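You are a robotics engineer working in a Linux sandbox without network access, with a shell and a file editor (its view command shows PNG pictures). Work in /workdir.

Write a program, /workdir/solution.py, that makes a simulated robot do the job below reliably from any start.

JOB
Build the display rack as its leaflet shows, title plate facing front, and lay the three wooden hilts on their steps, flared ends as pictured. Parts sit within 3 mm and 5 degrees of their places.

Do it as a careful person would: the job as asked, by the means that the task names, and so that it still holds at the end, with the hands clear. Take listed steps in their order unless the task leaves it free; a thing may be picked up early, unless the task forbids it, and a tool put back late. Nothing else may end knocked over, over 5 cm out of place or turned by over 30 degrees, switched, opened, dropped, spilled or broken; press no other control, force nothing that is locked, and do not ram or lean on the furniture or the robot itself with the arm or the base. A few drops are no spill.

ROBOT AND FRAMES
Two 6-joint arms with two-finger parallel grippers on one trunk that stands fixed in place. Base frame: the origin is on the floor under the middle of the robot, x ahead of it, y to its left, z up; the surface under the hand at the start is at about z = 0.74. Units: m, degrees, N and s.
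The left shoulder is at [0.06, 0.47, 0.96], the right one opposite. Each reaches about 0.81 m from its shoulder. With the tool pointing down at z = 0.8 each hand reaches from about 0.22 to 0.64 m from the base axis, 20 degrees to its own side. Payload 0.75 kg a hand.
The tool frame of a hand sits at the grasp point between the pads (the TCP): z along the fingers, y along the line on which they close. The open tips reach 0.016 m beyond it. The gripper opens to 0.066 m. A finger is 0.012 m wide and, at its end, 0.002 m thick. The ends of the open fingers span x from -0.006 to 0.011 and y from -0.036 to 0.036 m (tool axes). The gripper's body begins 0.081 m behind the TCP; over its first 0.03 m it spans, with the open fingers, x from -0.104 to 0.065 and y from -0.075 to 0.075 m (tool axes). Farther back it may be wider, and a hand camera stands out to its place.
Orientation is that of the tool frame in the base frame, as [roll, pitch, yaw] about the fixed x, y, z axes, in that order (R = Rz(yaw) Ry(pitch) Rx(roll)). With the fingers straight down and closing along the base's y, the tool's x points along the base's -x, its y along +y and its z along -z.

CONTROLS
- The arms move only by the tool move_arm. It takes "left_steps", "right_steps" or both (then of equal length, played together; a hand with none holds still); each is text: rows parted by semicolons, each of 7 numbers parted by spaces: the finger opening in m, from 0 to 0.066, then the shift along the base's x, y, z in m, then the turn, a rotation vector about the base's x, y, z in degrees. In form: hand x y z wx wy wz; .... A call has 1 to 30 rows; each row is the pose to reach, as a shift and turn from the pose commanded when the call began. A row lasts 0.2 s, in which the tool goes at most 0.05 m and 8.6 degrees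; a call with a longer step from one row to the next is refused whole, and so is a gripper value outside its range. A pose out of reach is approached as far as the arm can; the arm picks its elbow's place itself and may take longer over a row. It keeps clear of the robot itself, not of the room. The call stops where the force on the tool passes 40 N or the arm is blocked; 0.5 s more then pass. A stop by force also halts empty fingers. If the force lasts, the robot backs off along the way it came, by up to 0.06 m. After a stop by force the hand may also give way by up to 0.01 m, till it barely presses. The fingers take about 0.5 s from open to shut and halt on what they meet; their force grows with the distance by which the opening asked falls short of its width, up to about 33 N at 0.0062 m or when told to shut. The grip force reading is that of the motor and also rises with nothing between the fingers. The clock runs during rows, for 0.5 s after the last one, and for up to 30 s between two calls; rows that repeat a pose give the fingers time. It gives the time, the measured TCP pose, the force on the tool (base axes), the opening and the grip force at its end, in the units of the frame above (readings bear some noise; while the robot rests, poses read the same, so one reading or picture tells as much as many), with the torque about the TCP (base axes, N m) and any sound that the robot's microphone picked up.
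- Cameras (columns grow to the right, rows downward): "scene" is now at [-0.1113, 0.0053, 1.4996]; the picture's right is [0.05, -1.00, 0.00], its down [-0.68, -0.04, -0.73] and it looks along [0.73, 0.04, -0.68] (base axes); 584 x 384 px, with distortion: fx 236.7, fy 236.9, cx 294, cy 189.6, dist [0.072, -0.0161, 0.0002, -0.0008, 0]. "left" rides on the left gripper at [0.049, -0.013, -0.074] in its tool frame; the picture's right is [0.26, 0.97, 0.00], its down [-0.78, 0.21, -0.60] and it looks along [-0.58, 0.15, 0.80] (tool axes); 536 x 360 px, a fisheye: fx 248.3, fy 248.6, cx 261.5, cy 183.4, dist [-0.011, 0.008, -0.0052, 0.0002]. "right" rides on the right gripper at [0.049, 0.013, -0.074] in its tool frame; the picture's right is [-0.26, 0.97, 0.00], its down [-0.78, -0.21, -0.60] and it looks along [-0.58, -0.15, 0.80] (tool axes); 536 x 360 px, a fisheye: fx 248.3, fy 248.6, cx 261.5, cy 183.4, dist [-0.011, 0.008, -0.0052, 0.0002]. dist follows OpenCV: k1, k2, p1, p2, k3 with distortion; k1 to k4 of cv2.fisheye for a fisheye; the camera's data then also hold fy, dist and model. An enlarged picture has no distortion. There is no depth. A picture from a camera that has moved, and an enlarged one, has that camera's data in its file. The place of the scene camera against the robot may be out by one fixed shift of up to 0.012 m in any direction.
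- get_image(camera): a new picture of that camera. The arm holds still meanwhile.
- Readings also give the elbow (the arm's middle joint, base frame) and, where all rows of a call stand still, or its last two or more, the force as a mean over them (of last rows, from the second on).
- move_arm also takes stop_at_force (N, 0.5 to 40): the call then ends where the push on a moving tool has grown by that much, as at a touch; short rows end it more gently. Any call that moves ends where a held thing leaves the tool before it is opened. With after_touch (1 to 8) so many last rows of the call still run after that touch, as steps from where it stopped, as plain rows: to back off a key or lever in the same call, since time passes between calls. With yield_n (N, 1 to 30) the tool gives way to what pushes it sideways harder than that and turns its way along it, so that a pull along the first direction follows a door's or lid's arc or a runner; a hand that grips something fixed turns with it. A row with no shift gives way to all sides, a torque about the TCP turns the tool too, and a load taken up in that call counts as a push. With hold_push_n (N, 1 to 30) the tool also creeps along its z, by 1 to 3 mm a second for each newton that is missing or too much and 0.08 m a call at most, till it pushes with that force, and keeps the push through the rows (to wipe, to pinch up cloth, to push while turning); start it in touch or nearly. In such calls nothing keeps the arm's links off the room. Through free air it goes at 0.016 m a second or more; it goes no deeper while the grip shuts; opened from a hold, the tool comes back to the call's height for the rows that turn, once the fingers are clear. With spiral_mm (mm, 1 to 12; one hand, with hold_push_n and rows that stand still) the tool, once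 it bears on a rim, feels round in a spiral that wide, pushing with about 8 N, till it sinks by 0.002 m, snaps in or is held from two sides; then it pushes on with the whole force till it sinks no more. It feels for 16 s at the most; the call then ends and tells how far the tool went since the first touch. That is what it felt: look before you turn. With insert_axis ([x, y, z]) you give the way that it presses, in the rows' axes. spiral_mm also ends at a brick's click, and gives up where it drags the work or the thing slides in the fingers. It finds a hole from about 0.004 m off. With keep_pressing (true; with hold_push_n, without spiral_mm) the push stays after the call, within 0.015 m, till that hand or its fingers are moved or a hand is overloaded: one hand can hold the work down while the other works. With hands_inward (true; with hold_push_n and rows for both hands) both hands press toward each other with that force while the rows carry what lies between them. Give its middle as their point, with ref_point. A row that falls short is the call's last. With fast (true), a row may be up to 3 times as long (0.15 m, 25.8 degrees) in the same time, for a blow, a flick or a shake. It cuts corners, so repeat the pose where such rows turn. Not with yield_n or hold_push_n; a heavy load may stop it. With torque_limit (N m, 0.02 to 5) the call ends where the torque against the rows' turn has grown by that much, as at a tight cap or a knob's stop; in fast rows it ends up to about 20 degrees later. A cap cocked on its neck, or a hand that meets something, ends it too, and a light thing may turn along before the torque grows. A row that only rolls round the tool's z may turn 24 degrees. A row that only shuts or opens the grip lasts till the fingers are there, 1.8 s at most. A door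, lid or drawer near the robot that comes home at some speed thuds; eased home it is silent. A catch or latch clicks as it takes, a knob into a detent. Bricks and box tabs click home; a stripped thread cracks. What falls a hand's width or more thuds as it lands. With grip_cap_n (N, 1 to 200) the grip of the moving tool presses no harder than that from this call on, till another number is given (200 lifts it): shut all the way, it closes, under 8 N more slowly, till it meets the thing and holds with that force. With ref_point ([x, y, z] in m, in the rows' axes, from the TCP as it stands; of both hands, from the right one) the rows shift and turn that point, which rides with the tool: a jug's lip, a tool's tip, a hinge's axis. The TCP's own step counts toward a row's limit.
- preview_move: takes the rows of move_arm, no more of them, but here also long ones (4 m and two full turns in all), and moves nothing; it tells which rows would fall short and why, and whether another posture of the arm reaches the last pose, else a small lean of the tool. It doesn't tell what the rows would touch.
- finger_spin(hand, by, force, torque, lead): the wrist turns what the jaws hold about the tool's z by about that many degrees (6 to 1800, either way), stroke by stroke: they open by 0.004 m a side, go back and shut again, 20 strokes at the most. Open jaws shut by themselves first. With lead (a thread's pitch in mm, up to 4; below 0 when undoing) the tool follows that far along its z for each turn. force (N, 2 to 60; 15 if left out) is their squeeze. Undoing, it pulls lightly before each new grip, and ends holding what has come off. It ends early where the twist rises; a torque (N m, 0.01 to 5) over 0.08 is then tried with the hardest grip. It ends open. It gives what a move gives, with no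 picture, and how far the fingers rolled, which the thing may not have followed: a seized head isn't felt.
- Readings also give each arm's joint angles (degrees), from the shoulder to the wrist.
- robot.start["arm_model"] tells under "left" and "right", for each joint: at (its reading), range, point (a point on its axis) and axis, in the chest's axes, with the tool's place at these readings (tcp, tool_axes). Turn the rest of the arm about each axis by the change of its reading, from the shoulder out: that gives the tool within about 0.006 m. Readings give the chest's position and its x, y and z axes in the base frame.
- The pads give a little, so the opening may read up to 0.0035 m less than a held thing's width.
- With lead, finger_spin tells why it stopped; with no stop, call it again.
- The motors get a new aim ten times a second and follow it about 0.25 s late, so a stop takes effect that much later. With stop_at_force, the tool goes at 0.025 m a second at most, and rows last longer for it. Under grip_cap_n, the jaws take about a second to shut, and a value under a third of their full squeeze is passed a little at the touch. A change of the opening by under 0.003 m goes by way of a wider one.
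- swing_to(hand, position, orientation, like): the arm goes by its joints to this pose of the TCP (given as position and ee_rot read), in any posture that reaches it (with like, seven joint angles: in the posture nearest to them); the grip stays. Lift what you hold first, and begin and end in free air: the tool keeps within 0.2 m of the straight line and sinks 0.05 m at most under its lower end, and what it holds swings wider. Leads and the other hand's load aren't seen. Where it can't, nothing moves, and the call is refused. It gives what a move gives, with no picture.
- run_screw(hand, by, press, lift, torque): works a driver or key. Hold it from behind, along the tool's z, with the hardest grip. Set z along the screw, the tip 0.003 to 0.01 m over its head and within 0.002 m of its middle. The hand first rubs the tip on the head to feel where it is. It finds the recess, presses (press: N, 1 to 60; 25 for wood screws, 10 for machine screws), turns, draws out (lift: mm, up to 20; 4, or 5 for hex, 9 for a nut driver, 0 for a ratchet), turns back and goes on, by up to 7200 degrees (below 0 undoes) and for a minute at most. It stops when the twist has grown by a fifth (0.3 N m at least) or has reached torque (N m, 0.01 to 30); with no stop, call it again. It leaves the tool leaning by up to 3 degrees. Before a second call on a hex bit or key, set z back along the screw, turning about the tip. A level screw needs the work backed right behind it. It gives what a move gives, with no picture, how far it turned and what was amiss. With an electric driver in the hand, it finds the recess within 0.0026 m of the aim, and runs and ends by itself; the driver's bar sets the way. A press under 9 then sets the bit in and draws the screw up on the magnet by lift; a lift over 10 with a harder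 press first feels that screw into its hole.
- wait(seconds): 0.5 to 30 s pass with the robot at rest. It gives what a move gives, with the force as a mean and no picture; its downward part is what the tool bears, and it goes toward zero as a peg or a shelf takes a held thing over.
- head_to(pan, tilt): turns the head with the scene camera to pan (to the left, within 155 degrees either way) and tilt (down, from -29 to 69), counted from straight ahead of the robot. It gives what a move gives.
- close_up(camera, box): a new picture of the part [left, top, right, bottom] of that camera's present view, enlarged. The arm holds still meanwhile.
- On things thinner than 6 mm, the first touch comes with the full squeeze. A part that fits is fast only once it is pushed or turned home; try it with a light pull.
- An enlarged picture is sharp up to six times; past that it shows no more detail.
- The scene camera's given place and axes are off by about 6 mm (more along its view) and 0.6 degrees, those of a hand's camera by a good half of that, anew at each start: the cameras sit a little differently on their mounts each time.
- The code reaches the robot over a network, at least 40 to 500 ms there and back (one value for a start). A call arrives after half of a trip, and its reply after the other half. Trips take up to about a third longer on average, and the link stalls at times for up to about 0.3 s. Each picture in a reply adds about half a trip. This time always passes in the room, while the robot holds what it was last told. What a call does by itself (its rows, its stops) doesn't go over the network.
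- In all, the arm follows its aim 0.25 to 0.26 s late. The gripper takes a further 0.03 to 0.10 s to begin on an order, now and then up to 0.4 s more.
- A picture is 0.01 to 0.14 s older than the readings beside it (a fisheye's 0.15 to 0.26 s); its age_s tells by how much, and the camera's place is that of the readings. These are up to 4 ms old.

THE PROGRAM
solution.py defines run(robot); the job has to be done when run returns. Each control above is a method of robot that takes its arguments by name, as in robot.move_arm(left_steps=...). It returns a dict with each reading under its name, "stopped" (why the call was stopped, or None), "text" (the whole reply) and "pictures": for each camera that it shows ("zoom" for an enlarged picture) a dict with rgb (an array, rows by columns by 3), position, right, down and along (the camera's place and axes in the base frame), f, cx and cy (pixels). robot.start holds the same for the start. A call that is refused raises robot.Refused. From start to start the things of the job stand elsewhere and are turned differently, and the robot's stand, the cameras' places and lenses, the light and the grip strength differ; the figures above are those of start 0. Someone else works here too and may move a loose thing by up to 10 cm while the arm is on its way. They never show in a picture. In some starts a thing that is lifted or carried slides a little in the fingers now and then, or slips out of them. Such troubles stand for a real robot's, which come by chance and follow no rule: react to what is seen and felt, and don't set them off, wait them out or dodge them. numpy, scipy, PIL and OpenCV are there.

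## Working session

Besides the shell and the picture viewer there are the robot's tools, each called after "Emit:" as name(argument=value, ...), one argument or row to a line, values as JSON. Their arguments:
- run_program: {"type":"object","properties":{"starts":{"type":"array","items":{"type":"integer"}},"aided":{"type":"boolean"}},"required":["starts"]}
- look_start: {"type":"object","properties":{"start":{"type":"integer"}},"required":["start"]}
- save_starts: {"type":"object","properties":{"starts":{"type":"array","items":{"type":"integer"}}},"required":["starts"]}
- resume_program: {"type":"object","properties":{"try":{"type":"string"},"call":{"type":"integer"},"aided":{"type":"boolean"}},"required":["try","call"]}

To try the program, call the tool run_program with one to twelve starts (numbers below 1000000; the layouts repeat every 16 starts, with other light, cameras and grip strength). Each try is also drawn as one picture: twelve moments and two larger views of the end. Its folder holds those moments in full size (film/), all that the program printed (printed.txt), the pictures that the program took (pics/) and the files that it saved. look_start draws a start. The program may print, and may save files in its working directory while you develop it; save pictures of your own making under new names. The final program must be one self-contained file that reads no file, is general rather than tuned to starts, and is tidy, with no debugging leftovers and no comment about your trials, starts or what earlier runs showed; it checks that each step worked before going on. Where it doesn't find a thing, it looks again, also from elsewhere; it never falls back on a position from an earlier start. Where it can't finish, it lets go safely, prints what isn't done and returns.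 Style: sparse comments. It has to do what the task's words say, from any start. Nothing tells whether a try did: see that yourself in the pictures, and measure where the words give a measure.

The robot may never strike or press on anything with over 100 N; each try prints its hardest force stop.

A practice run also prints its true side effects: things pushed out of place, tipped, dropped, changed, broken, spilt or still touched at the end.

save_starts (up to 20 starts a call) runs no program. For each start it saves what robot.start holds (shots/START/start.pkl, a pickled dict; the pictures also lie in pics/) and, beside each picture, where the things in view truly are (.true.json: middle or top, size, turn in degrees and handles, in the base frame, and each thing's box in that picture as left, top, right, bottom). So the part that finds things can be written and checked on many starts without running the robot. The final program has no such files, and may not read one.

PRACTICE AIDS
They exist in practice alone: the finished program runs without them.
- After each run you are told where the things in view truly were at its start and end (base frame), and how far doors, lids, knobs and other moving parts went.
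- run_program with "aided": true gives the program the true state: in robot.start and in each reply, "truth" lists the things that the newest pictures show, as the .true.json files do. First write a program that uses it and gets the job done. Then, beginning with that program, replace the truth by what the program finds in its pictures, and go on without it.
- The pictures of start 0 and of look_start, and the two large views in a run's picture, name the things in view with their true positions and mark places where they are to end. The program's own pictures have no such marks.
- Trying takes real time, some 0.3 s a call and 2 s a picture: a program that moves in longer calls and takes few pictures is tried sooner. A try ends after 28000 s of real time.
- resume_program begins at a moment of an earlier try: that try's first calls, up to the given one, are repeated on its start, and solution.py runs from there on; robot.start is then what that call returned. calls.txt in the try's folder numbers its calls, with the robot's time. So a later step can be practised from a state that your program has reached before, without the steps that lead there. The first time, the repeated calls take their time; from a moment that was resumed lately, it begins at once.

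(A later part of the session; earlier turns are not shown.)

```bash
cd /workdir; cat src/h_plan.py src/f_kinds.py
```

```text
# ---------------------------------------------------------------- the leaflet's steps

class Goal:
    """A seat on a host. The nose, a point of the part, goes in first and so many mm deep."""

    way, firm, leaves, uprights = -EZ, True, True, ()
    probes, give, skew, catch, lead_in, play = ([0.2, -2, -4.5],), 2.8, 1.5, 1.5 * MM, 15, spread(0.3, 0.25)

    def __init__(self, name, kind, host, seat, depth, nose=(0, 0, 0)):
        self.name, self.kind, self.host, self.seat = name, kind, host, seat
        self.depth, self.nose, self.part = depth, np.array(nose) * MM, None

    @property
    def world(self):
        return self.host.part.world @ self.seat

    @property
    def hosts(self):
        return [self.host.part] + [u.part for u in self.host.uprights]

    @property
    def focus(self):
        return apply(self.before(0), self.nose)

    def stage(self, parts):
        return self

    def bars(self, T):
        """Whether a tool that ends up there would have had to pass through something."""
        return False

    def book(self, part):
        self.part, part.placed, part.play = part, True, self.play
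        part.attach(self.host.part)

    def before(self, mm, aside=0.0):
        """The part's pose with its nose that far short of the hole."""
        return shifted(self.world, aside - self.way * (self.depth + mm) * MM)

    def across(self, degrees):
        return rot(self.way, degrees) @ unit(np.cross(self.way, np.cross(EX, self.way)))

    def error(self, T):
        """How far the nose is short of its seat and how far aside, in mm."""
        d = (apply(T, self.nose) - apply(self.world, self.nose)) / MM
        return -d @ self.way, d - self.way * (d @ self.way)

    def name_sides(self, part):
        """Of the poses that look the same, gives the part the one nearest to the seat."""
        part.T = part.T @ min(self.kind.turns, key=lambda S: gap(part.world @ S, self.world)[1])

    def engaged(self, part):
        T = min((part.world @ S for S in self.kind.turns), key=lambda T: gap(T, self.world)[1])
        short, aside = self.error(T)
        return -4 < short < self.depth - 3 and np.linalg.norm(aside) < 3 and gap(T, self.world)[1] < 12

    def met(self, part):
        centre = apply(self.world, self.kind.centre)
        return np.linalg.norm(part.centre - centre) < 2.3 * MM and between(part.world[:3, 2], self.world[:3, 2]) < 4


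class Cradle(Goal):
    """A hilt's place in two saddles, which leave it free only along its length."""

    def met(self, part):
        return super().met(part) and abs(self.error(part.world)[1][1]) < 1.5


class Window(Goal):
    """The rail, balanced in the right window. The push rocks the upright, so it binds less if it dips."""

    firm, give, catch, tolerance, dip = False, 1.9, 1.8 * MM, 2, 2
    y, face, probes = -68, -SLOT_Y - 9.5, ([0.2, -2, -4], [-6.5], [-9], [-12])

    def __init__(self, kind, base, uprights):
        super().__init__("rail", kind, base, at(0, self.y, 0, 90), self.y + 116 - self.face, (116, 0, 0))
        self.uprights = uprights

    @property
    def hosts(self):
        return [u.part for u in self.uprights]

    @property
    def windows(self):
        return [apply(host.world, np.array([WINDOW_X, 0, WINDOW_Z]) * MM) for host in self.hosts]

    @property
    def way(self):
        a, b = self.windows
        return rot(EX, -self.dip) @ unit(b - a)

    @property
    def world(self):
        a, way = self.windows[0], self.way
        middle = np.mean([apply(host.world, WINDOW_X * MM * EX) for host in self.hosts], axis=0)
        return pose(a + way * (middle - a)[1], align(EY, way)) @ self.seat

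    def bars(self, T):
        return apply(T, TIP * MM)[1] > self.windows[0][1] - 22 * MM

    def ends(self, part):
        return sorted(apply(part.world, np.outer(SIDES, self.nose)), key=lambda p: p[1])

    def threads(self, part, window, slack):
        """Whether the rail's nose is past the rim of this window."""
        a, b = self.ends(part)
        return a[1] < window[1] < b[1] + 6.5 * MM and np.linalg.norm(np.cross(window - a, unit(b - a))) < slack

    def engaged(self, part):
        return self.threads(part, self.windows[0], 12 * MM)

    def met(self, part):
        return False


class Bridge(Window):
    """The rail with its nose in the left window. On the way there it swivels in the right one."""

    leaves, lead_in, tolerance, dip = False, 10, 3.5, 0
    y, face, probes = -46.5, SLOT_Y - 9.5, Window.probes[:3]

    def before(self, mm, aside=0.0):
        T, pivot = super().before(mm), self.windows[0]
        reach = apply(T, self.nose) - pivot
        return pose(pivot, align(reach, reach + aside)) @ pose(-pivot) @ T


class Tie(Bridge):
    """The rail, centred in both windows."""

    y, play = 0, spread([1.5, 0.3, 0.3], 0.25)

    def stage(self, parts):
        if not self.engaged(parts[0]) or parts[0].centre[1] < -0.085:
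            return Window(self.kind, self.host, self.uprights)
        return self if self.threads(parts[0], self.windows[1], 3.5 * MM) else Bridge(self.kind, self.host, self.uprights)

    def short(self, part):
        return (self.world[:3, 3] - part.centre) @ self.way

    def met(self, part):
        return self.stage([part]) is self and abs(self.short(part)) < 0.7 * MM

    def book(self, part):
        self.name_sides(part)
        super().book(part)


def leaflet(kinds, plinth):
    upright, rail, peg, saddle, plate, *hilts = kinds
    names = {-1: "right", 1: "left"}
    base = Goal("plinth", None, None, None, 0)
    base.part = plinth
    uprights = [Goal(names[j] + " upright", upright, base, at(UPRIGHT_X, j * SLOT_Y, PLINTH_TOP), 15, (0, 0, -15)) for j in SIDES]
    for goal in uprights:
        goal.play = spread(0.3, [1.2, 0.2, 0.2])
    tie = Tie(rail, base, uprights)
    pegs = [Goal(names[j] + " peg", peg, tie, at(j * RAIL_HOLE, 0, 6.8 - 20.2), 20.2) for j in SIDES]
    saddles = [Goal("%s saddle of step %d" % (names[j], k + 1), saddle, host, at(STEPS[k][0], 0, STEPS[k][1]), 10.3, (0, 0, -10.3))
               for j, host in zip(SIDES, uprights) for k in (2, 1, 0)]
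    title = Goal("title plate", plate, base, at(PLATE_X, 0, PLINTH_TOP - PLATE_DEPTH), PLATE_DEPTH)
    laid = [Cradle(kind.name, kind, base, at(HILT_X + x, 0, PLINTH_TOP + z + HILT_REST) @ pose(R=rot(EX, 90)), 9)
            for kind, (x, z) in zip(hilts, STEPS)]
    return uprights + [tie] + pegs + saddles + [title] + laid


# ---------------------------------------------------------------- choosing arms and grasps

HANDOVER, NEVER = 2.5, np.inf
BACK_OFF = 45.0


def tight(obstacles, placed, error=3):
    room = obstacles.clearance(placed, 10 * MM, -0.6 * MM) / MM
    return (error / (room + 1)) ** 2 if room > -0.6 else NEVER


def strain(arm, T):
    """The cost of a posture: a stretched arm and a straight wrist are hard to steer."""
    q = arm.solve(T, margin=0.02)
    if q is None:
        return NEVER
    limits = np.minimum(q - arm.chain.low, arm.chain.high - q)
    return (0.5 / max(q[2] - 0.2, 0.05)) ** 2 + (0.3 / max(q[4], 0.05)) ** 2 + 3 * np.exp(-limits.min() / 0.08)


def cheapest(options, exact, bound=NEVER, most=40):
    """Of pairs of a lower bound and an item, the one whose exact cost is least."""
    best = (bound, None)
    for low, item in sorted(options, key=lambda o: o[0])[:most]:
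        if low >= best[0]:
            break
        cost, result = exact(low, item, best[0])
        if cost < best[0]:
            best = (cost, result)
    return best if best[1] is not None else (NEVER, None)


class Planner:
    """Finds the way of a part to one goal: a first grasp, then as many hand-overs as it takes."""

    def __init__(self, bench, arms, goal):
        self.bench, self.arms, self.goal, self.kind = bench, arms, goal, goal.kind
        self.held = [p for p in bench.loose(goal.kind) if p.parent is not None]
        self.scene = self.obstacles(self.held + [p for p in bench.loose(goal.kind) if goal.engaged(p)])
        self.known = {}

    def obstacles(self, without):
        return Obstacles(solids_of((t.world, t.shape) for t in self.bench.blockers if t not in without))

    def remembered(self, key, work):
            self.known[key] = work()

    def crowding(self, arm, obstacles, T, grasp):
        q = arm.solve(T, margin=0.02)
        cost = tight(obstacles, arm.hand(T, grasp.opening - 4) + arm.limbs(q))
        return cost + (0.3 * tight(obstacles, arm.hand(backed(T, 20), grasp.opening)) if cost < NEVER else 0)

    def placing(self, arm, grasp, turns=None):
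        """The cost of setting the part in with this grasp, and which of its like turns to use."""
        goal, seat, high = self.goal, self.goal.world, self.goal.before(16)
        options = []
        for S in turns or self.kind.turns:
            T = seat @ S @ grasp.T
            eye = T @ arm.mount
            sight = apply(inv(eye), apply(seat, goal.nose))
            in_view = (np.abs(sight[:2]) < sight[2] * np.array([1.1, 0.65])).all()
            cost = strain(arm, T) if in_view and not goal.bars(T) else NEVER
            if cost < NEVER:
                cost = max(cost, strain(arm, high @ S @ grasp.T)) + 0.1 * strain(arm, backed(T, 30))
                cost += 1.5 * (1 - abs(eye[:3, :3] @ unit(sight) @ goal.way)) ** 2 + (np.linalg.norm(sight) / 0.16) ** 2
                options.append((grasp.cost + cost + 3 * max(eye[2, 2] + 0.3, 0), S))

        def exact(low, S, _):
            cost = self.crowding(arm, self.scene, seat @ S @ grasp.T, grasp)
            if cost < NEVER:
                cost = max([cost] + [tight(self.scene, arm.hand(X @ S @ grasp.T, grasp.width)) for X in (seat, high)])
            return low + cost, S

        return cheapest([o for o in options if o[0] < NEVER], exact, most=12)

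    def onward(self, arm, grasp, passes, bound=NEVER):
        """The cost from here on, and either the turn for the goal or the hand-over that comes next."""
        direct = self.remembered((arm, grasp), lambda: self.placing(arm, grasp))
        if passes == 0 or min(direct[0], bound) < HANDOVER + 1:
            return direct
        taker, mine = self.arms[-arm.side], grasp.T
        options = []
        for other in self.kind.grasps:
            rest = self.onward(taker, other, 0)[0] if passes == 1 else HANDOVER + 1 + other.cost
            for S in self.kind.turns[::1 + len(self.kind.turns) // 12] if rest < NEVER else ():
                T = S @ other.T
                apart = np.linalg.norm(apply(T, TIP * MM) - apply(mine, TIP * MM))
                spread_ = between(T[:3, 2], mine[:3, 2])
                if apart > 9 * MM and (spread_ > 55 or apart > 0.1):
                    cost = HANDOVER + rest + ((spread_ - 105) / 90) ** 2 + sum(p.repeats(T) for p in self.held)
                    options.append((cost, (other, S, rest)))
        holding = Obstacles(solids_of(arm.hand(mine, grasp.width)))
        leaving = Obstacles(holding.solids + solids_of(sum((fingers_at(backed(mine, s), grasp.opening) for s in (0, 12, 25)), [])))

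        def exact(low, item, best):
            other, S, rest = item
            turned = other.turned(S)
            cost = low + tight(leaving, taker.hand(turned.T, other.width), 5)
            if cost < best:
                cost += tight(holding, fingers_at(turned.T, other.opening) + fingers_at(backed(turned.T, 12), other.opening), 4)
            if cost < best and passes > 1:
                cost += self.remembered((taker, other, 1), lambda: self.onward(taker, other, 1))[0] - rest
            if cost >= best:
                return NEVER, None
            more, X = self.meeting(arm, grasp, taker, turned)
            return cost + more, (X, turned)

        handed = cheapest(options, exact, min(direct[0], bound), most=250 if passes == 1 else 60)
        return min(direct, handed, key=lambda plan: plan[0])

    def meeting(self, giver, grasp, taker, other):
        """Where in the air the part can change hands."""
        a, b = grasp.T, other.T
        across = unit(apply(a, [0, 0, -0.2]) - apply(b, [0, 0, -0.2])) * giver.side
        middle = (a[:3, 3] + b[:3, 3]) / 2
        front = apply(giver.base, [0.37, 0, 0])
        place = np.array([min(front[0], -0.02), front[1], 0.13 + self.kind.radius * 0.6])
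        options = []
        for roll, yaw in itertools.product(range(0, 360, 20), (-25, 0, 25)):
            R = rot(EZ, yaw) @ rot(EY, roll) @ align(across, EY)
            X = pose(place - R @ middle, R)
            eyes = (X @ a @ giver.mount)[2, 2], (X @ b @ taker.mount)[2, 2]
            if max(eyes) < 0.3:
                cost = strain(giver, X @ a)
                cost += strain(taker, X @ b) if cost < NEVER else 0
                if cost < NEVER and max(strain(giver, backed(X @ a, BACK_OFF)), strain(taker, backed(X @ b, BACK_OFF))) < NEVER:
                    options.append((0.5 * cost + sum(max(e + 0.5, 0) for e in eyes), X))

        def exact(low, X, _):
            bodies = [arm.hand(X @ T, 40) + arm.limbs(arm.solve(X @ T, margin=0.02)) for arm, T in ((giver, a), (taker, b))]
            clear = self.scene.clearance(bodies[0] + bodies[1] + [(X, self.kind.shape)], 25 * MM, 20 * MM) > 20 * MM
            clear = clear and Obstacles(solids_of(bodies[0][2:])).clearance(bodies[1][3:], 25 * MM, 20 * MM) > 20 * MM
            return (low if clear else NEVER), X

        return cheapest(options, exact, most=8)

    def fetch(self, parts):
        """The arm, the part and the grasp to begin with, or None."""
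        options = []
        for part in parts:
            engaged, around = self.goal.engaged(part), self.obstacles([part])
            if engaged:
                self.goal.name_sides(part)
            awkward = 3.0 * (len(parts) > 1 and part.world[2, 2] < 0.9) + 20 * engaged
            for arm, grasp in itertools.product(self.arms.values(), self.kind.grasps):
                picks = []
                for S in self.kind.turns:
                    T = part.world @ S @ grasp.T
                    cost = strain(arm, T) if T[2, 2] < 0.1 else NEVER
                    if cost < NEVER:
                        cost += 0.2 * strain(arm, backed(T, BACK_OFF)) + 3 * max((T @ arm.mount)[2, 2] + 0.3, 0)
                        cost += 0.2 * strain(arm, self.goal.world @ S @ grasp.T if engaged else shifted(T, 0.04 * EZ))
                        picks.append((0.6 * cost + part.repeats(S @ grasp.T), S))

                def exact(low, S, _):
                    return low + self.crowding(arm, around, part.world @ S @ grasp.T, grasp), S

                for cost, S in [cheapest([p], exact) for p in picks] if engaged else [cheapest(picks, exact, most=8)]:
                    if cost < NEVER:
                        options.append((cost - awkward, arm, part, grasp, S, engaged))

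        best = (NEVER, None)
        for passes in range(3):
            def total(low, option, bound):
                cost, arm, part, grasp, S, engaged = option
                rest = self.placing(arm, grasp, [S]) if engaged else self.onward(arm, grasp, passes, bound - cost)
                return cost + rest[0], option

            bounded = [(o[0] + (HANDOVER + 1 + 0.5 * o[3].cost / max(passes, 1)) * passes, o) for o in options]
            best = min(best, cheapest(bounded, total, best[0], most=(2000, 25, 6)[passes]), key=lambda plan: plan[0])
        last_resort = min((o for o in options if not o[5]), key=lambda o: o[0] + o[3].cost, default=None)
        if not (best[1] or last_resort):
            return None
        _, arm, part, grasp, S, _ = best[1] or last_resort
        return arm, part, grasp.turned(S)

    def prod(self, end, way, travel):
        """An arm, the turn of its tool and the corner of its shut fingertips with which to push this point along."""
        corners, options = np.array([(x, y, TIP[2]) for x in (7.9, -1.8) for y in (-1.8, 1.8)]) * MM, []
        for arm, tilt, swing, roll in itertools.product(self.arms.values(), (35, 50, 65), (-30, 0, 30), range(0, 360, 30)):
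            R = align(EZ, rot(EZ, swing) @ rot(np.cross(way, EZ), tilt) @ -EZ) @ rot(EZ, roll)
            tip = max(corners, key=lambda p: R @ p @ way)
            poses = [pose(end + way * s - R @ tip, R) for s in (-0.02, travel)]
            cost = max(strain(arm, T) for T in poses) + 3 * max((poses[0] @ arm.mount)[2, 2] + 0.5, 0)
            options.append((cost + (swing / 60) ** 2 + max(arm.side * way[1], 0), (arm, R, tip, poses)))

        def exact(low, option, _):
            arm, R, tip, poses = option
            return low + sum(self.crowding(arm, self.scene, T, Grasp(T, -8)) for T in poses), (arm, R, tip)

        found = cheapest([o for o in options if o[0] < NEVER], exact)[1]
        if found is None:
            raise Trouble("no hand gets at the end of the %s" % self.kind.name)
        return found


# ---------------------------------------------------------------- sorts of parts

class Grasp:
    """The tool's pose in a part's frame."""

    def __init__(self, T, width, cost=0.0):
        self.T, self.width, self.cost = T, width, cost
        self.opening = min(width + 14, WIDEST)

    def turned(self, S):
        return Grasp(S @ self.T, self.width, self.cost)


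def backed(T, mm):
    return T @ at(0, 0, -mm)


class Kind:
    """How a part looks, how it can lie and where it can be pinched.

    colour: brightness range, redness and greenness, as logarithms against the mat.
    turns: the rotations that leave it the same. downs: directions that can point down at rest.
    pinches: point, closing axis, width, how far the tips pass the point, and cost.
    blind: an axis along which it is hard to make out.
    """

    def __init__(self, name, count, shape, colour, turns, downs, pinches, homes=(), blind=(0, 0, 0)):
        self.name, self.count, self.shape, self.colour = name, count, shape, colour
        self.downs, self.pinches, self.homes, self.blind = downs, pinches, homes, blind
        self.turns = [pose(R=R) for R in turns]
        self.centre = (shape.points.min(0) + shape.points.max(0)) / 2
        self.radius = np.linalg.norm(shape.points - self.centre, axis=1).max()
        self.pitch = np.clip(self.radius / 25, 1.4 * MM, 3 * MM)
        self.last_seen = np.array([0, 0.35, 0])

    def grasps(self):
        found, own, turns = [], Obstacles(self.shape.solids), np.array(self.turns)
        for (point, axis, width, depth, cost), flip, k in itertools.product(self.pinches, SIDES, range(24)):
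            z = rot(axis, 15 * k) @ np.roll(axis, 1)
            T = pose(np.array(point) * MM, np.c_[np.cross(flip * axis, z), flip * axis, z]) @ at(-TIP[0], 0, depth - TIP[2])
            sight = unit(self.centre - apply(T, nominal_mount(0)[:3, 3]))
            grasp = Grasp(T, width, cost + 6 * max(abs(sight @ self.blind) - 0.6, 0))
            hand = fingers_at(T, width + 2) + fingers_at(backed(T, 12), grasp.opening) + [(T, PALM_SHAPES[1])]
            twins = turns @ T
            if not any(np.abs(twins - g.T).max((1, 2)).min() < 1e-4 for g in found) and own.clearance(hand, MM, 0) > 0:
                found.append(grasp)
        return found

    def resting(self, R):
        return pose(-(R @ self.centre) * [1, 1, 0] - EZ * (self.shape.points @ R[2]).min(), R)

    def rests(self, downs):
        """Poses on the plane z = 0, turned in steps that the edge search can bridge."""
        poses = []
        for down in map(unit, downs):
            period = 360 / sum(np.allclose(S[:3, :3] @ down, down) for S in self.turns)
            count = int(np.ceil(np.radians(period) * self.radius / (3.2 * self.pitch))) if period > 20 else 1
            R = align(down, -EZ) if down[2] < 0.99 else rot(EX, 180)
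            poses += [self.resting(rot(EZ, period * k / count) @ R) for k in range(count)]
        return poses

    def leanings(self):
        """More directions that may point down where the part leans on something."""
        if self.radius > 0.05:
            return [unit(d) + 0.17 * e for d in self.downs for e in (EX, -EX, EZ, -EZ) if abs(unit(d) @ e) < 0.5]
        z, turn = 1 - (np.arange(70) + 0.5) / 35, np.arange(70) * 2.39996
        found = list(map(unit, self.downs))
        for d in np.c_[np.sqrt(1 - z * z) * np.cos(turn), np.sqrt(1 - z * z) * np.sin(turn), z]:
            if min(between(S[:3, :3] @ d, other) for other in found for S in self.turns) > 15:
                found.append(d)
        return found[len(self.downs):]

    def likeness(self, rgb, mat):
        """From 0 to 1: how like this part's colour each pixel is."""
        r, g, b = np.moveaxis(np.log((rgb + 6) / (np.float32(mat) + 6)), -1, 0)
        low, high, red, green = self.colour
        light = (r + g + b) / 3
        off = ((light - np.clip(light, low, high)) / 0.2) ** 2 + ((r - b - red) / 0.26) ** 2
        return np.exp(-0.5 * (off + ((g - (r + b) / 2 - green) / 0.14) ** 2) ** 2)


def sorts():
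    def about(axis, count):
        return [rot(axis, 360 * k / count) for k in range(count)]

    def hilt(colour, look, x):
        return Kind(colour + " hilt", 1, hilt_shape(), look, about(EZ, 24), [(1, 0, -0.02)],
                    [((0, 0, -3), EY, 33, 9, 0)], [at(x, -310, 22) @ pose(R=rot(EX, 90 * s)) for s in SIDES])

    black = (-2.5, -0.75, -0.42, -0.04)
    upright = Kind("upright", 2, upright_shape(), (-0.25, 0.7, -0.04, 0.02), about(EZ, 1), [-EZ, EY, -EY],
                   [((8, 0, 38), EY, 19, 4, 0), ((-15, 0, 25), EY, 19, 4, 0.8), ((42, 0, 70), EY, 19, 4, 1.2),
                    ((-50, 0, 15), EY, 19, 4, 3.0), ((55, 0, 20), EY, 19, 4, 2.0),
                    ((50, 0, 72), EX, 50, 4, 3.0), ((-52, 0, 15), EZ, 30, 4, 3.0)],
                   [at(57.5, y, 16) for y in (215, 285)])
    rail = Kind("rail", 1, rail_shape(), (-0.4, 0.4, 0.33, 0.02), about(EZ, 2) + [rot(EX, 180), rot(EY, 180)], [-EZ, EY],
                [((s, 0, 0), axis, width, 3, cost + (s / 90) ** 2) for s in (0, 28, 42, 60, 78, 104)
                 for axis, width, cost in ((EY, 24, 0), (EZ, 13.6, 0.5))], [at(112.5, -305, 16.8, 90)])
    peg = Kind("peg", 2, peg_shape(), black, about(EZ, 24), [-EZ, (1, 0, 0.09), EZ],
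               [((0, 0, 53), EY, 14.8, 4, 0), ((0, 0, 36.5), EY, 11.3, 4, 0), ((0, 0, 22.5), EY, 20.8, 4, 1.5),
                ((0, 0, 10), EY, 7.2, 3, 0.8)])
    saddle = Kind("saddle", 6, saddle_shape(), black, about(EZ, 2), [-EZ, EY, EZ, EX, (0.684, 0, -0.73)],
                  [((0, 0, 4), EY, 16, 2, 0), ((14, 0, 7), EY, 16, 3, 0.4), ((0, 0, 10), EX, 42, 3, 0.4),
                   ((0, 0, -6), EY, 9, 2, 1.0), ((18, 3.5, 10), EZ, 20.2, 2, 1.5), ((18, -3.5, 10), EZ, 20.2, 2, 1.5)], blind=EX)
    plate = Kind("title plate", 1, plate_shape(), (-0.8, 0.7, 0.5, 0.2), about(EZ, 1), [EX, -EX],
                 [((0, 0, 20), EX, 2.9, 3, 0), ((0, 27, 19), EX, 2.9, 3, 1.0), ((0, -27, 19), EX, 2.9, 3, 1.0),
                  ((0, 20, 15), EZ, 30, 0.7, 1.0), ((0, -20, 15), EZ, 30, 0.7, 1.0)], [at(-152.5, 0, 0.5)])
    return [upright, rail, peg, saddle, plate, hilt("cream", (0.15, 0.9, -0.12, 0.0), -47.5),
            hilt("red", (-0.8, 0.1, 0.6, -0.32), 27.5), hilt("brown", (-0.9, -0.25, 0.02, -0.09), -122.5)]
```

```bash
cd /workdir; cat src/g_find.py
```

```text
# ---------------------------------------------------------------- finding parts

class Overhead(View):
    """What one eye saw of a rectangle of the table, redrawn as if it looked straight down."""

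    def __init__(self, views, low, high, pitch):
        self.eye, self.pitch = views[0].frame.world[:3, 3], pitch
        x, y = np.meshgrid(np.arange(low[0], high[0], pitch), np.arange(high[1], low[1], -pitch))
        P = np.dstack([x, y, 0 * x])
        rgb, seen = np.zeros(P.shape, np.float32), np.zeros(x.shape, np.uint8)
        for view in views:
            uv = view.project(P)
            here = view.inside(uv, 2)
            blur = round(0.3 * pitch * view.f[0] / self.eye[2], 1)
            rgb[here], seen[here] = lookup(view.smooth(blur * (blur > 0.5)), uv[here]), 1
        super().__init__(dict(rgb=rgb, f=self.eye[2] / pitch, cx=(self.eye[0] - low[0]) / pitch,
                              cy=(high[1] - self.eye[1]) / pitch), Frame(pose(self.eye, np.diag([1.0, -1, -1]))))
        self.ground, self.seen = P, cv2.erode(seen, np.ones((5, 5), np.uint8))

    def showing(self, things):
        """A mask that leaves out what these things cover."""
        P = self.ground[1::3, 1::3]
        covered = hidden(self.eye, P.reshape(-1, 3), things).reshape(P.shape[:2]).astype(np.uint8)
        return 1 - cv2.dilate(cv2.resize(covered, tuple(self.size), interpolation=cv2.INTER_NEAREST), np.ones((3, 3), np.uint8))

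    def prepare(self, likeness):
        """Edge strength near each pixel for 16 directions, first of either sign and then darker inside."""
        self.alike = cv2.dilate(likeness.astype(np.float32), np.ones((5, 5), np.uint8)) * self.seen
        level = np.log(self.image + 12)
        gx, gy = (cv2.Sobel(level, cv2.CV_32F, i, 1 - i, scale=1 / 8) for i in (1, 0))
        xx, xy, yy = ((a * b).mean(-1) for a, b in ((gx, gx), (gx, gy), (gy, gy)))
        maps = np.zeros((2, 16) + self.seen.shape, np.float32)
        for k in range(16):
            c, s = np.float32([np.cos(k * np.pi / 8), np.sin(k * np.pi / 8)])
            along = c * c * xx + 2 * c * s * xy + s * s * yy
            edge = along / (along + 5 * (xx + yy - along) + 0.04 ** 2) * self.alike
            for signed, e in enumerate((edge, edge * ((c * gx + s * gy).sum(-1) > 0))):
                maps[signed, k] = cv2.GaussianBlur(e, (0, 0), 0.9)
        self.maps = maps.ravel()
        return self

    def scores(self, shape, T, reach, spacing):
        """How well the edges of a shape fit at each shift of up to so many pixels."""
        thing = Frame(T, shape=shape)
        m = Marks(self, thing, [thing], spacing)
        steps, (w, h) = np.arange(-reach, reach + 1), self.size
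        if len(m) < 8:
            return np.zeros((len(steps), len(steps)))
        turn = np.rint(np.arctan2(m.normal[:, 1], m.normal[:, 0]) * 8 / np.pi).astype(int) % 16
        index = (turn + 16 * (m.sign != 0)) * w * h + np.rint(m.uv).astype(int) @ [1, w]
        found = self.maps.take(index[:, None] + (steps[:, None] * w + steps).ravel(), mode="clip")
        return (m.weight @ found / (m.weight.sum() + 2)).reshape(len(steps), -1)

    def proposals(self, kind, poses, spots, reach):
        """Scores and poses of the best fits round each spot, the best first."""
        out, n = [], int(reach / self.pitch) + 1
        for spot in spots:
            u, v = np.rint(self.project(spot)).astype(int)
            if self.alike[max(v - n, 0):v + n, max(u - n, 0):u + n].sum() * self.pitch ** 2 < 0.3 * kind.radius ** 2:
                continue
            starts = [shifted(T, spot) for T in poses]
            all_scores = np.array([self.scores(kind.shape, T, n, kind.radius / self.pitch / 4) for T in starts])
            for _ in range(6):
                k, i, j = np.unravel_index(all_scores.argmax(), all_scores.shape)
                scale = self.pitch * (1 - apply(starts[k], kind.centre)[2] / self.eye[2])
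                out.append((all_scores[k, i, j], shifted(starts[k], np.array([j - n, n - i, 0]) * scale)))
                all_scores[:, max(i - 3, 0):i + 4, max(j - 3, 0):j + 4] = 0
        return sorted(out, key=lambda p: -p[0])


def grid(low, high, step):
    x, y = (np.linspace(a, b, 1 + max(1, int(np.ceil((b - a) / step)))) for a, b in zip(low[:2], high[:2]))
    return np.array([(a, b, 0) for a in (x[1:] + x[:-1]) / 2 for b in (y[1:] + y[:-1]) / 2])


FLAT, TUMBLED = spread([2, 2, 0.4], [0.4, 0.4, 5]), spread(5, 7)
AREA = np.array([[-0.27, -0.56], [0.3, 0.54]])


class Part(Frame):
    def __init__(self, kind, T, sigma):
        super().__init__(T, None, kind.shape, kind.name)
        self.kind, self.placed, self.merit, self.misses = kind, False, 0.0, []
        self.loosen(sigma)

    @property
    def centre(self):
        return apply(self.world, self.kind.centre)

    def loosen(self, sigma):
        """A prior about the part's middle, in the kit's axes."""
        return self.expect(carried(sigma, shifted(self.world, -self.centre)))

    def repeats(self, T):
        """A cost for trying a grasp that is like one that failed."""
        return 3 * sum(gap(T, M)[1] < 25 for M in self.misses)

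    def rate(self, fit):
        """The merit, from 0 to 1, tells how well the edges and the colour bear the pose out."""
        marks, self.merit = [m for m in fit.marks if m.thing is self], 0.0
        if marks:
            quality, count = fit.quality(self)
            whole = sum(len(Marks(m.view, self, [self])) for m in marks)
            alike = np.concatenate([np.max([self.kind.likeness(lookup(m.view.image, m.uv + k * MM * m.scale[:, None] * m.normal),
                                                               m.view.mat) for k in (-2, 2)], axis=0) for m in marks])
            self.merit = quality * min(1, 2.5 * count / max(whole, 1), 2.0 * alike.mean(), count / 25)
        return self.merit


class Bench:
    """What is known of the things on the table, in the kit's frame."""

    def __init__(self, robot):
        self.robot, self.kinds = robot, sorts()
        self.mat, self.room = Frame(shape=mat_shape()), Frame(shape=room_shape())
        self.plinth = Frame(shape=plinth_shape())
        self.plinth.play = spread([0.4, 0.4, 0.02], [0.01, 0.01, 0.1])
        self.parts, self.refuted, self.head, self.whole = [], [], None, None

    @property
    def things(self):
        return [self.mat, self.plinth] + self.parts

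    @property
    def blockers(self):
        return self.things + [self.room]

    def loose(self, kind):
        return [p for p in self.parts if p.kind is kind and not p.placed]

    def missing(self, kind):
        return kind.count - sum(p.kind is kind for p in self.parts)

    def forget(self, parts):
        """Drops parts that may have been imagined. It takes a better fit to believe in them again."""
        self.parts = [p for p in self.parts if p not in parts]
        self.refuted += parts

    def balance(self, views):
        """Notes the mat's colour in views from one eye."""
        P = grid((-0.17, -0.42), (0.29, 0.41), 0.02) + EZ * MM
        P = P[~hidden(views[0].frame.world[:3, 3], P, self.blockers + views[0].bystanders)]
        seen = np.vstack([lookup(v.image, uv)[v.inside(uv)] for v in views for uv in [v.project(P)]])
        for view in views:
            view.mat = np.median(seen if len(seen) > 10 else view.image.reshape(-1, 3), axis=0)

    def zooms(self, view, P):
        """Enlarged pictures from the head that cover these points."""
        uv = view.project(P)
        uv = uv[view.inside(uv)]
        tile, low, high = view.size * 0.58 * view.f[0] / view.size[0], uv.min(0), uv.max(0)
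        counts = np.maximum(np.ceil(((high - low) / tile - 0.1) / 0.9), 1).astype(int)
        last = np.clip(high - tile, 0, view.size - tile)
        corners = map(np.array, itertools.product(*map(np.linspace, np.minimum(low, last), last, counts)))
        boxes = [np.r_[c, c + tile].astype(int).tolist() for c in corners if ((uv >= c) & (uv < c + tile)).all(1).sum() > 3]
        return [View(self.robot.close_up(camera="scene", box=box)["pictures"]["zoom"], view.frame) for box in boxes]

    def close_up(self, point, bystanders):
        """The sharpest picture from the head round this point."""
        reply = self.robot.close_up(camera="scene", box=self.whole.box(point))
        view = View(reply["pictures"]["zoom"], self.head.expect(spread(0.5, 0.04)))
        view.bystanders = bystanders
        return view

    def find_kit(self):
        """Fixes the kit's frame. Returns the pose of the robot's base in it."""
        kit = Shape(0)
        kit.rows, kit.solids = self.mat.shape.rows[:8] + self.plinth.shape.rows, self.plinth.shape.solids
        kit = Kind("kit", 1, kit, None, [], [], [])
        for pan, tilt in ((0, 47), (0, 40), (15, 52), (-15, 52)):
            self.robot.head_to(pan=pan, tilt=tilt)
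            picture = self.robot.get_image(camera="scene")["pictures"]["scene"]
            guess = shifted(camera_pose(picture), [-0.5, 0, -0.752])
            self.head = Frame(guess)
            self.whole = View(picture, self.head)
            plan = Overhead([self.whole], (-0.55, -0.75), (0.6, 0.75), 0.004)
            plan.prepare(plan.seen)
            poses = [at(0, 0, 0, yaw) for yaw in np.arange(-12, 13, 2)]
            for _, T in plan.proposals(kit, poses, grid((-0.21, -0.21), (0.21, 0.21), 0.14), 0.072)[:8]:
                self.head.T = inv(T) @ guess
                self.head.expect(np.diag(spread(6, 0.6) ** 2) + carried(spread([4, 4, 2], [0.2, 0.2, 1.5]), self.head.T))
                if Fit([self.whole], self.things, self.things, [self.head]).search().refine().quality()[0] > 0.42:
                    return self.head.T @ inv(camera_pose(picture))
        raise Trouble("the plinth is nowhere to be seen")

    def photograph(self, bystanders):
        views = self.zooms(self.whole, grid(*AREA, 0.04))
        for view in views:
            view.bystanders = bystanders
        self.head.expect(4 * self.head.cov + np.diag(spread(0.5, 0.05) ** 2))
        Fit(views, self.things, self.blockers, [self.head]).search(2).refine()
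        self.balance(views)
        return views

    def supported(self, kind, T, eye):
        """The pose moved along the line of sight onto the plinth, the mat or the table."""
        centre = apply(T, kind.centre)
        for level, thing in ((PLINTH_TOP, self.plinth), (0.0, self.mat), (TABLE, None)):
            move = (centre - eye) * level * MM / (centre[2] - eye[2])
            if thing is None or thing.shape.solids[0].distance((centre + move) * [1, 1, 0] - EZ * MM * np.sign(0.5 - level)) < 0:
                return shifted(T, move)

    def examine(self, kind, T, views, sigma):
        part = Part(kind, T, sigma)
        part.rate(Fit(views, [part], self.blockers + [part], [part]).search(2, 400).refine((2.0, 0.9)))
        if part.merit > 0.45:
            afloat = Obstacles(solids_of((t.world, t.shape) for t in self.blockers)).clearance([(part.world, part.shape)])
            part.merit -= 0.02 * max(afloat / MM - 3, 0)
        return part

    def overlaps(self, part):
        others = Obstacles(solids_of((p.world, p.shape) for p in self.parts + [self.plinth]))
        twin = any(np.linalg.norm(p.centre - part.centre) < 12 * MM for p in self.parts)
        return twin or others.clearance([(part.world, part.shape)], 0.0) < -3 * MM

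    def candidates(self, kind, views, area, downs, sigma):
        """Fitted guesses at parts of this kind in the area that lie with one of these sides down."""
        border = kind.radius + 0.06
        plan = Overhead(views, area[0] - border, area[1] + border, kind.pitch)
        known = [p for p in self.parts if p.kind.colour == kind.colour] + views[0].bystanders
        plan.prepare(kind.likeness(plan.image, views[0].mat) * plan.showing(known))
        step = np.clip(0.16 * plan.eye[2], 0.05, 0.12)
        proposals = plan.proposals(kind, kind.rests(downs), grid(*area, step), step / 2)
        found, tried = [], []
        for score, T in proposals:
            T = self.supported(kind, T, plan.eye)
            centre = apply(T, kind.centre)
            rivals = sum(np.linalg.norm(centre - c) < 0.6 * kind.radius for c in tried)
            if score > max(0.22, 0.55 * proposals[0][0]) and rivals < 3 + len(downs) // 3 and len(tried) < 14 + 5 * self.missing(kind):
                tried.append(centre)
                found.append(self.examine(kind, T, views, sigma))
        return found

    def hunt(self, kinds, views, area=AREA, thorough=False, enough=0.6):
        """Adds the missing parts of these kinds, and those that could be taken for them, that the views show."""
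        kinds = [k for k in self.kinds if any(k.colour == other.colour for other in kinds)]
        self.adopt([self.examine(k, T, views, spread([1, 1, 0.4], [0.4, 0.4, 1]))
                    for k in kinds if self.missing(k) for T in k.homes], max(enough, 0.6))
        found = []
        for kind in filter(self.missing, kinds):
            found += self.candidates(kind, views, area, kind.downs if thorough else kind.downs[:2], FLAT)
        self.adopt(found, max(enough, 0.7) if thorough else enough)
        for kind in filter(self.missing, kinds) if thorough else ():
            found += self.candidates(kind, views, area, kind.downs + kind.leanings(), TUMBLED)
        self.adopt(found, enough)

    def adopt(self, found, enough):
        for part in sorted(found, key=lambda p: -p.merit):
            doubted = sum(p.kind is part.kind and np.linalg.norm(p.centre - part.centre) < 15 * MM for p in self.refuted)
            if part.merit > enough + 0.1 * doubted and self.missing(part.kind) and not self.overlaps(part):
                self.parts.append(part)
```

```bash
cd /workdir; for s in 43 47 53 60; do echo "### $s"; grep -n -E "=====|TROUBLE|search|hunt|NOT AS" runs/027_start$s/trace.txt | cut -c1-260 | grep -v "===== .*\(upright\|rail\)" ; done
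```

```text
### 43
1:  hunt 27.9s [('title plate', 0.86, [-153, 0, 16], 0), ('upright', 0.77, [58, 215, 53], 0), ('red hilt', 0.72, [29, -310, 22], 90), ('brown hilt', 0.7, [-122, -310, 22], 90), ('upright', 0.67, [58, 285, 53], 0), ('cream hilt', 0.6, [-46, -310, 21], 89), ('pe
129:===== right peg 270
132:  hunt 4.9s []
144: TROUBLE 297 the peg wasn't caught [24.9, 13.5]
152: TROUBLE 308 the peg wasn't caught [24.9, 13.5]
180:===== left peg 367
181: search 367 peg
182:  hunt 15.7s [('peg', 0.76, [-12, 293, 10], 95), ('saddle', 0.72, [182, 256, 15], 0)]
200:===== right saddle of step 3 410
220:===== right saddle of step 2 447
240:===== right saddle of step 1 487
260:===== left saddle of step 3 523
283:===== left saddle of step 2 571
301:===== left saddle of step 1 606
357:===== title plate 717
363: TROUBLE 728 the title plate slipped out [28.9, 0.0]
364: search 729 title plate
365:  hunt 0.1s [('title plate', 0.87, [-153, 1, 15], 0)]
385:===== cream hilt 772
391: TROUBLE 786 the right arm was stopped: stopped in row 5 (right hand): the held thing left the tool; the commande [0.0, 12.2]
392: search 787 cream hilt
393:  hunt 17.0s [('cream hilt', 0.6, [-42, -310, 16], 89)]
409:===== red hilt 827
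426:===== brown hilt 857
### 47
1:  hunt 19.3s [('title plate', 0.9, [-153, 0, 16], 0), ('rail', 0.85, [113, -305, 17], 0), ('upright', 0.79, [58, 215, 53], 0), ('brown hilt', 0.75, [-122, -310, 22], 90), ('red hilt', 0.74, [29, -310, 22], 90), ('upright', 0.73, [58, 285, 53], 0), ('cream hi
134:===== right peg 274
170:===== left peg 344
198:===== right saddle of step 3 400
201:  hunt 4.6s [('saddle', 0.77, [-41, 454, -4], 93)]
202:   NOT AS EXPECTED 0.5020452507758685
205:  hunt 8.0s [('saddle', 0.67, [-27, 446, -4], 90)]
206:   NOT AS EXPECTED 0.08886381162997876
209:  hunt 17.1s []
234:===== right saddle of step 2 458
260:===== right saddle of step 1 512
289:===== left saddle of step 3 566
308:===== left saddle of step 2 603
330:===== left saddle of step 1 646
331: search 646 saddle
332:  hunt 6.6s []
333:  hunt 83.9s [('saddle', 0.57, [-202, 241, 0], 91)]
336:  hunt 34.2s []
369:===== title plate 721
388:===== cream hilt 755
408:===== red hilt 793
449:===== brown hilt 873
### 53
1:  hunt 34.7s [('title plate', 0.91, [-153, 0, 16], 0), ('rail', 0.86, [113, -306, 17], 1), ('upright', 0.79, [58, 215, 53], 1), ('upright', 0.77, [58, 285, 53], 1), ('red hilt', 0.76, [28, -310, 22], 90), ('cream hilt', 0.69, [-46, -310, 22], 90), ('saddle',
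123:===== right peg 254
145:===== left peg 300
164:===== right saddle of step 3 338
182:===== right saddle of step 2 375
209:===== right saddle of step 1 430
235:===== left saddle of step 3 484
259:===== left saddle of step 2 528
328:===== left saddle of step 1 660
329: search 660 saddle
330:  hunt 5.4s [('saddle', 0.74, [171, 306, 15], 0)]
356:===== title plate 717
410: TROUBLE 811 the title plate doesn't go in [2.0, 24.9]
442:===== cream hilt 870
477:===== red hilt 938
505:===== brown hilt 992
506: search 992 brown hilt
507:  hunt 11.3s []
508:  hunt 37.9s [('brown hilt', 0.7, [-138, -328, 28], 91)]
511:  hunt 0.2s []
### 60
1:  hunt 28.1s [('title plate', 0.92, [-153, 0, 16], 0), ('upright', 0.77, [58, 215, 53], 0), ('upright', 0.76, [58, 285, 53], 0), ('red hilt', 0.73, [28, -310, 22], 90), ('brown hilt', 0.7, [-122, -310, 22], 90), ('cream hilt', 0.68, [-46, -310, 21], 90), ('p
158:===== right peg 320
184:===== left peg 376
208:===== right saddle of step 3 423
226:===== right saddle of step 2 460
252:===== right saddle of step 1 514
265: TROUBLE 541 the saddle wasn't caught [30.2, 15.6]
274: TROUBLE 555 the saddle wasn't caught [30.4, 15.3]
304:===== left saddle of step 3 617
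322:===== left saddle of step 2 653
372:===== left saddle of step 1 748
373: search 748 saddle
374:  hunt 4.6s [('saddle', 0.88, [-152, 150, 15], 0)]
393:===== title plate 790
412:===== cream hilt 826
428:===== red hilt 856
444:===== brown hilt 886
```

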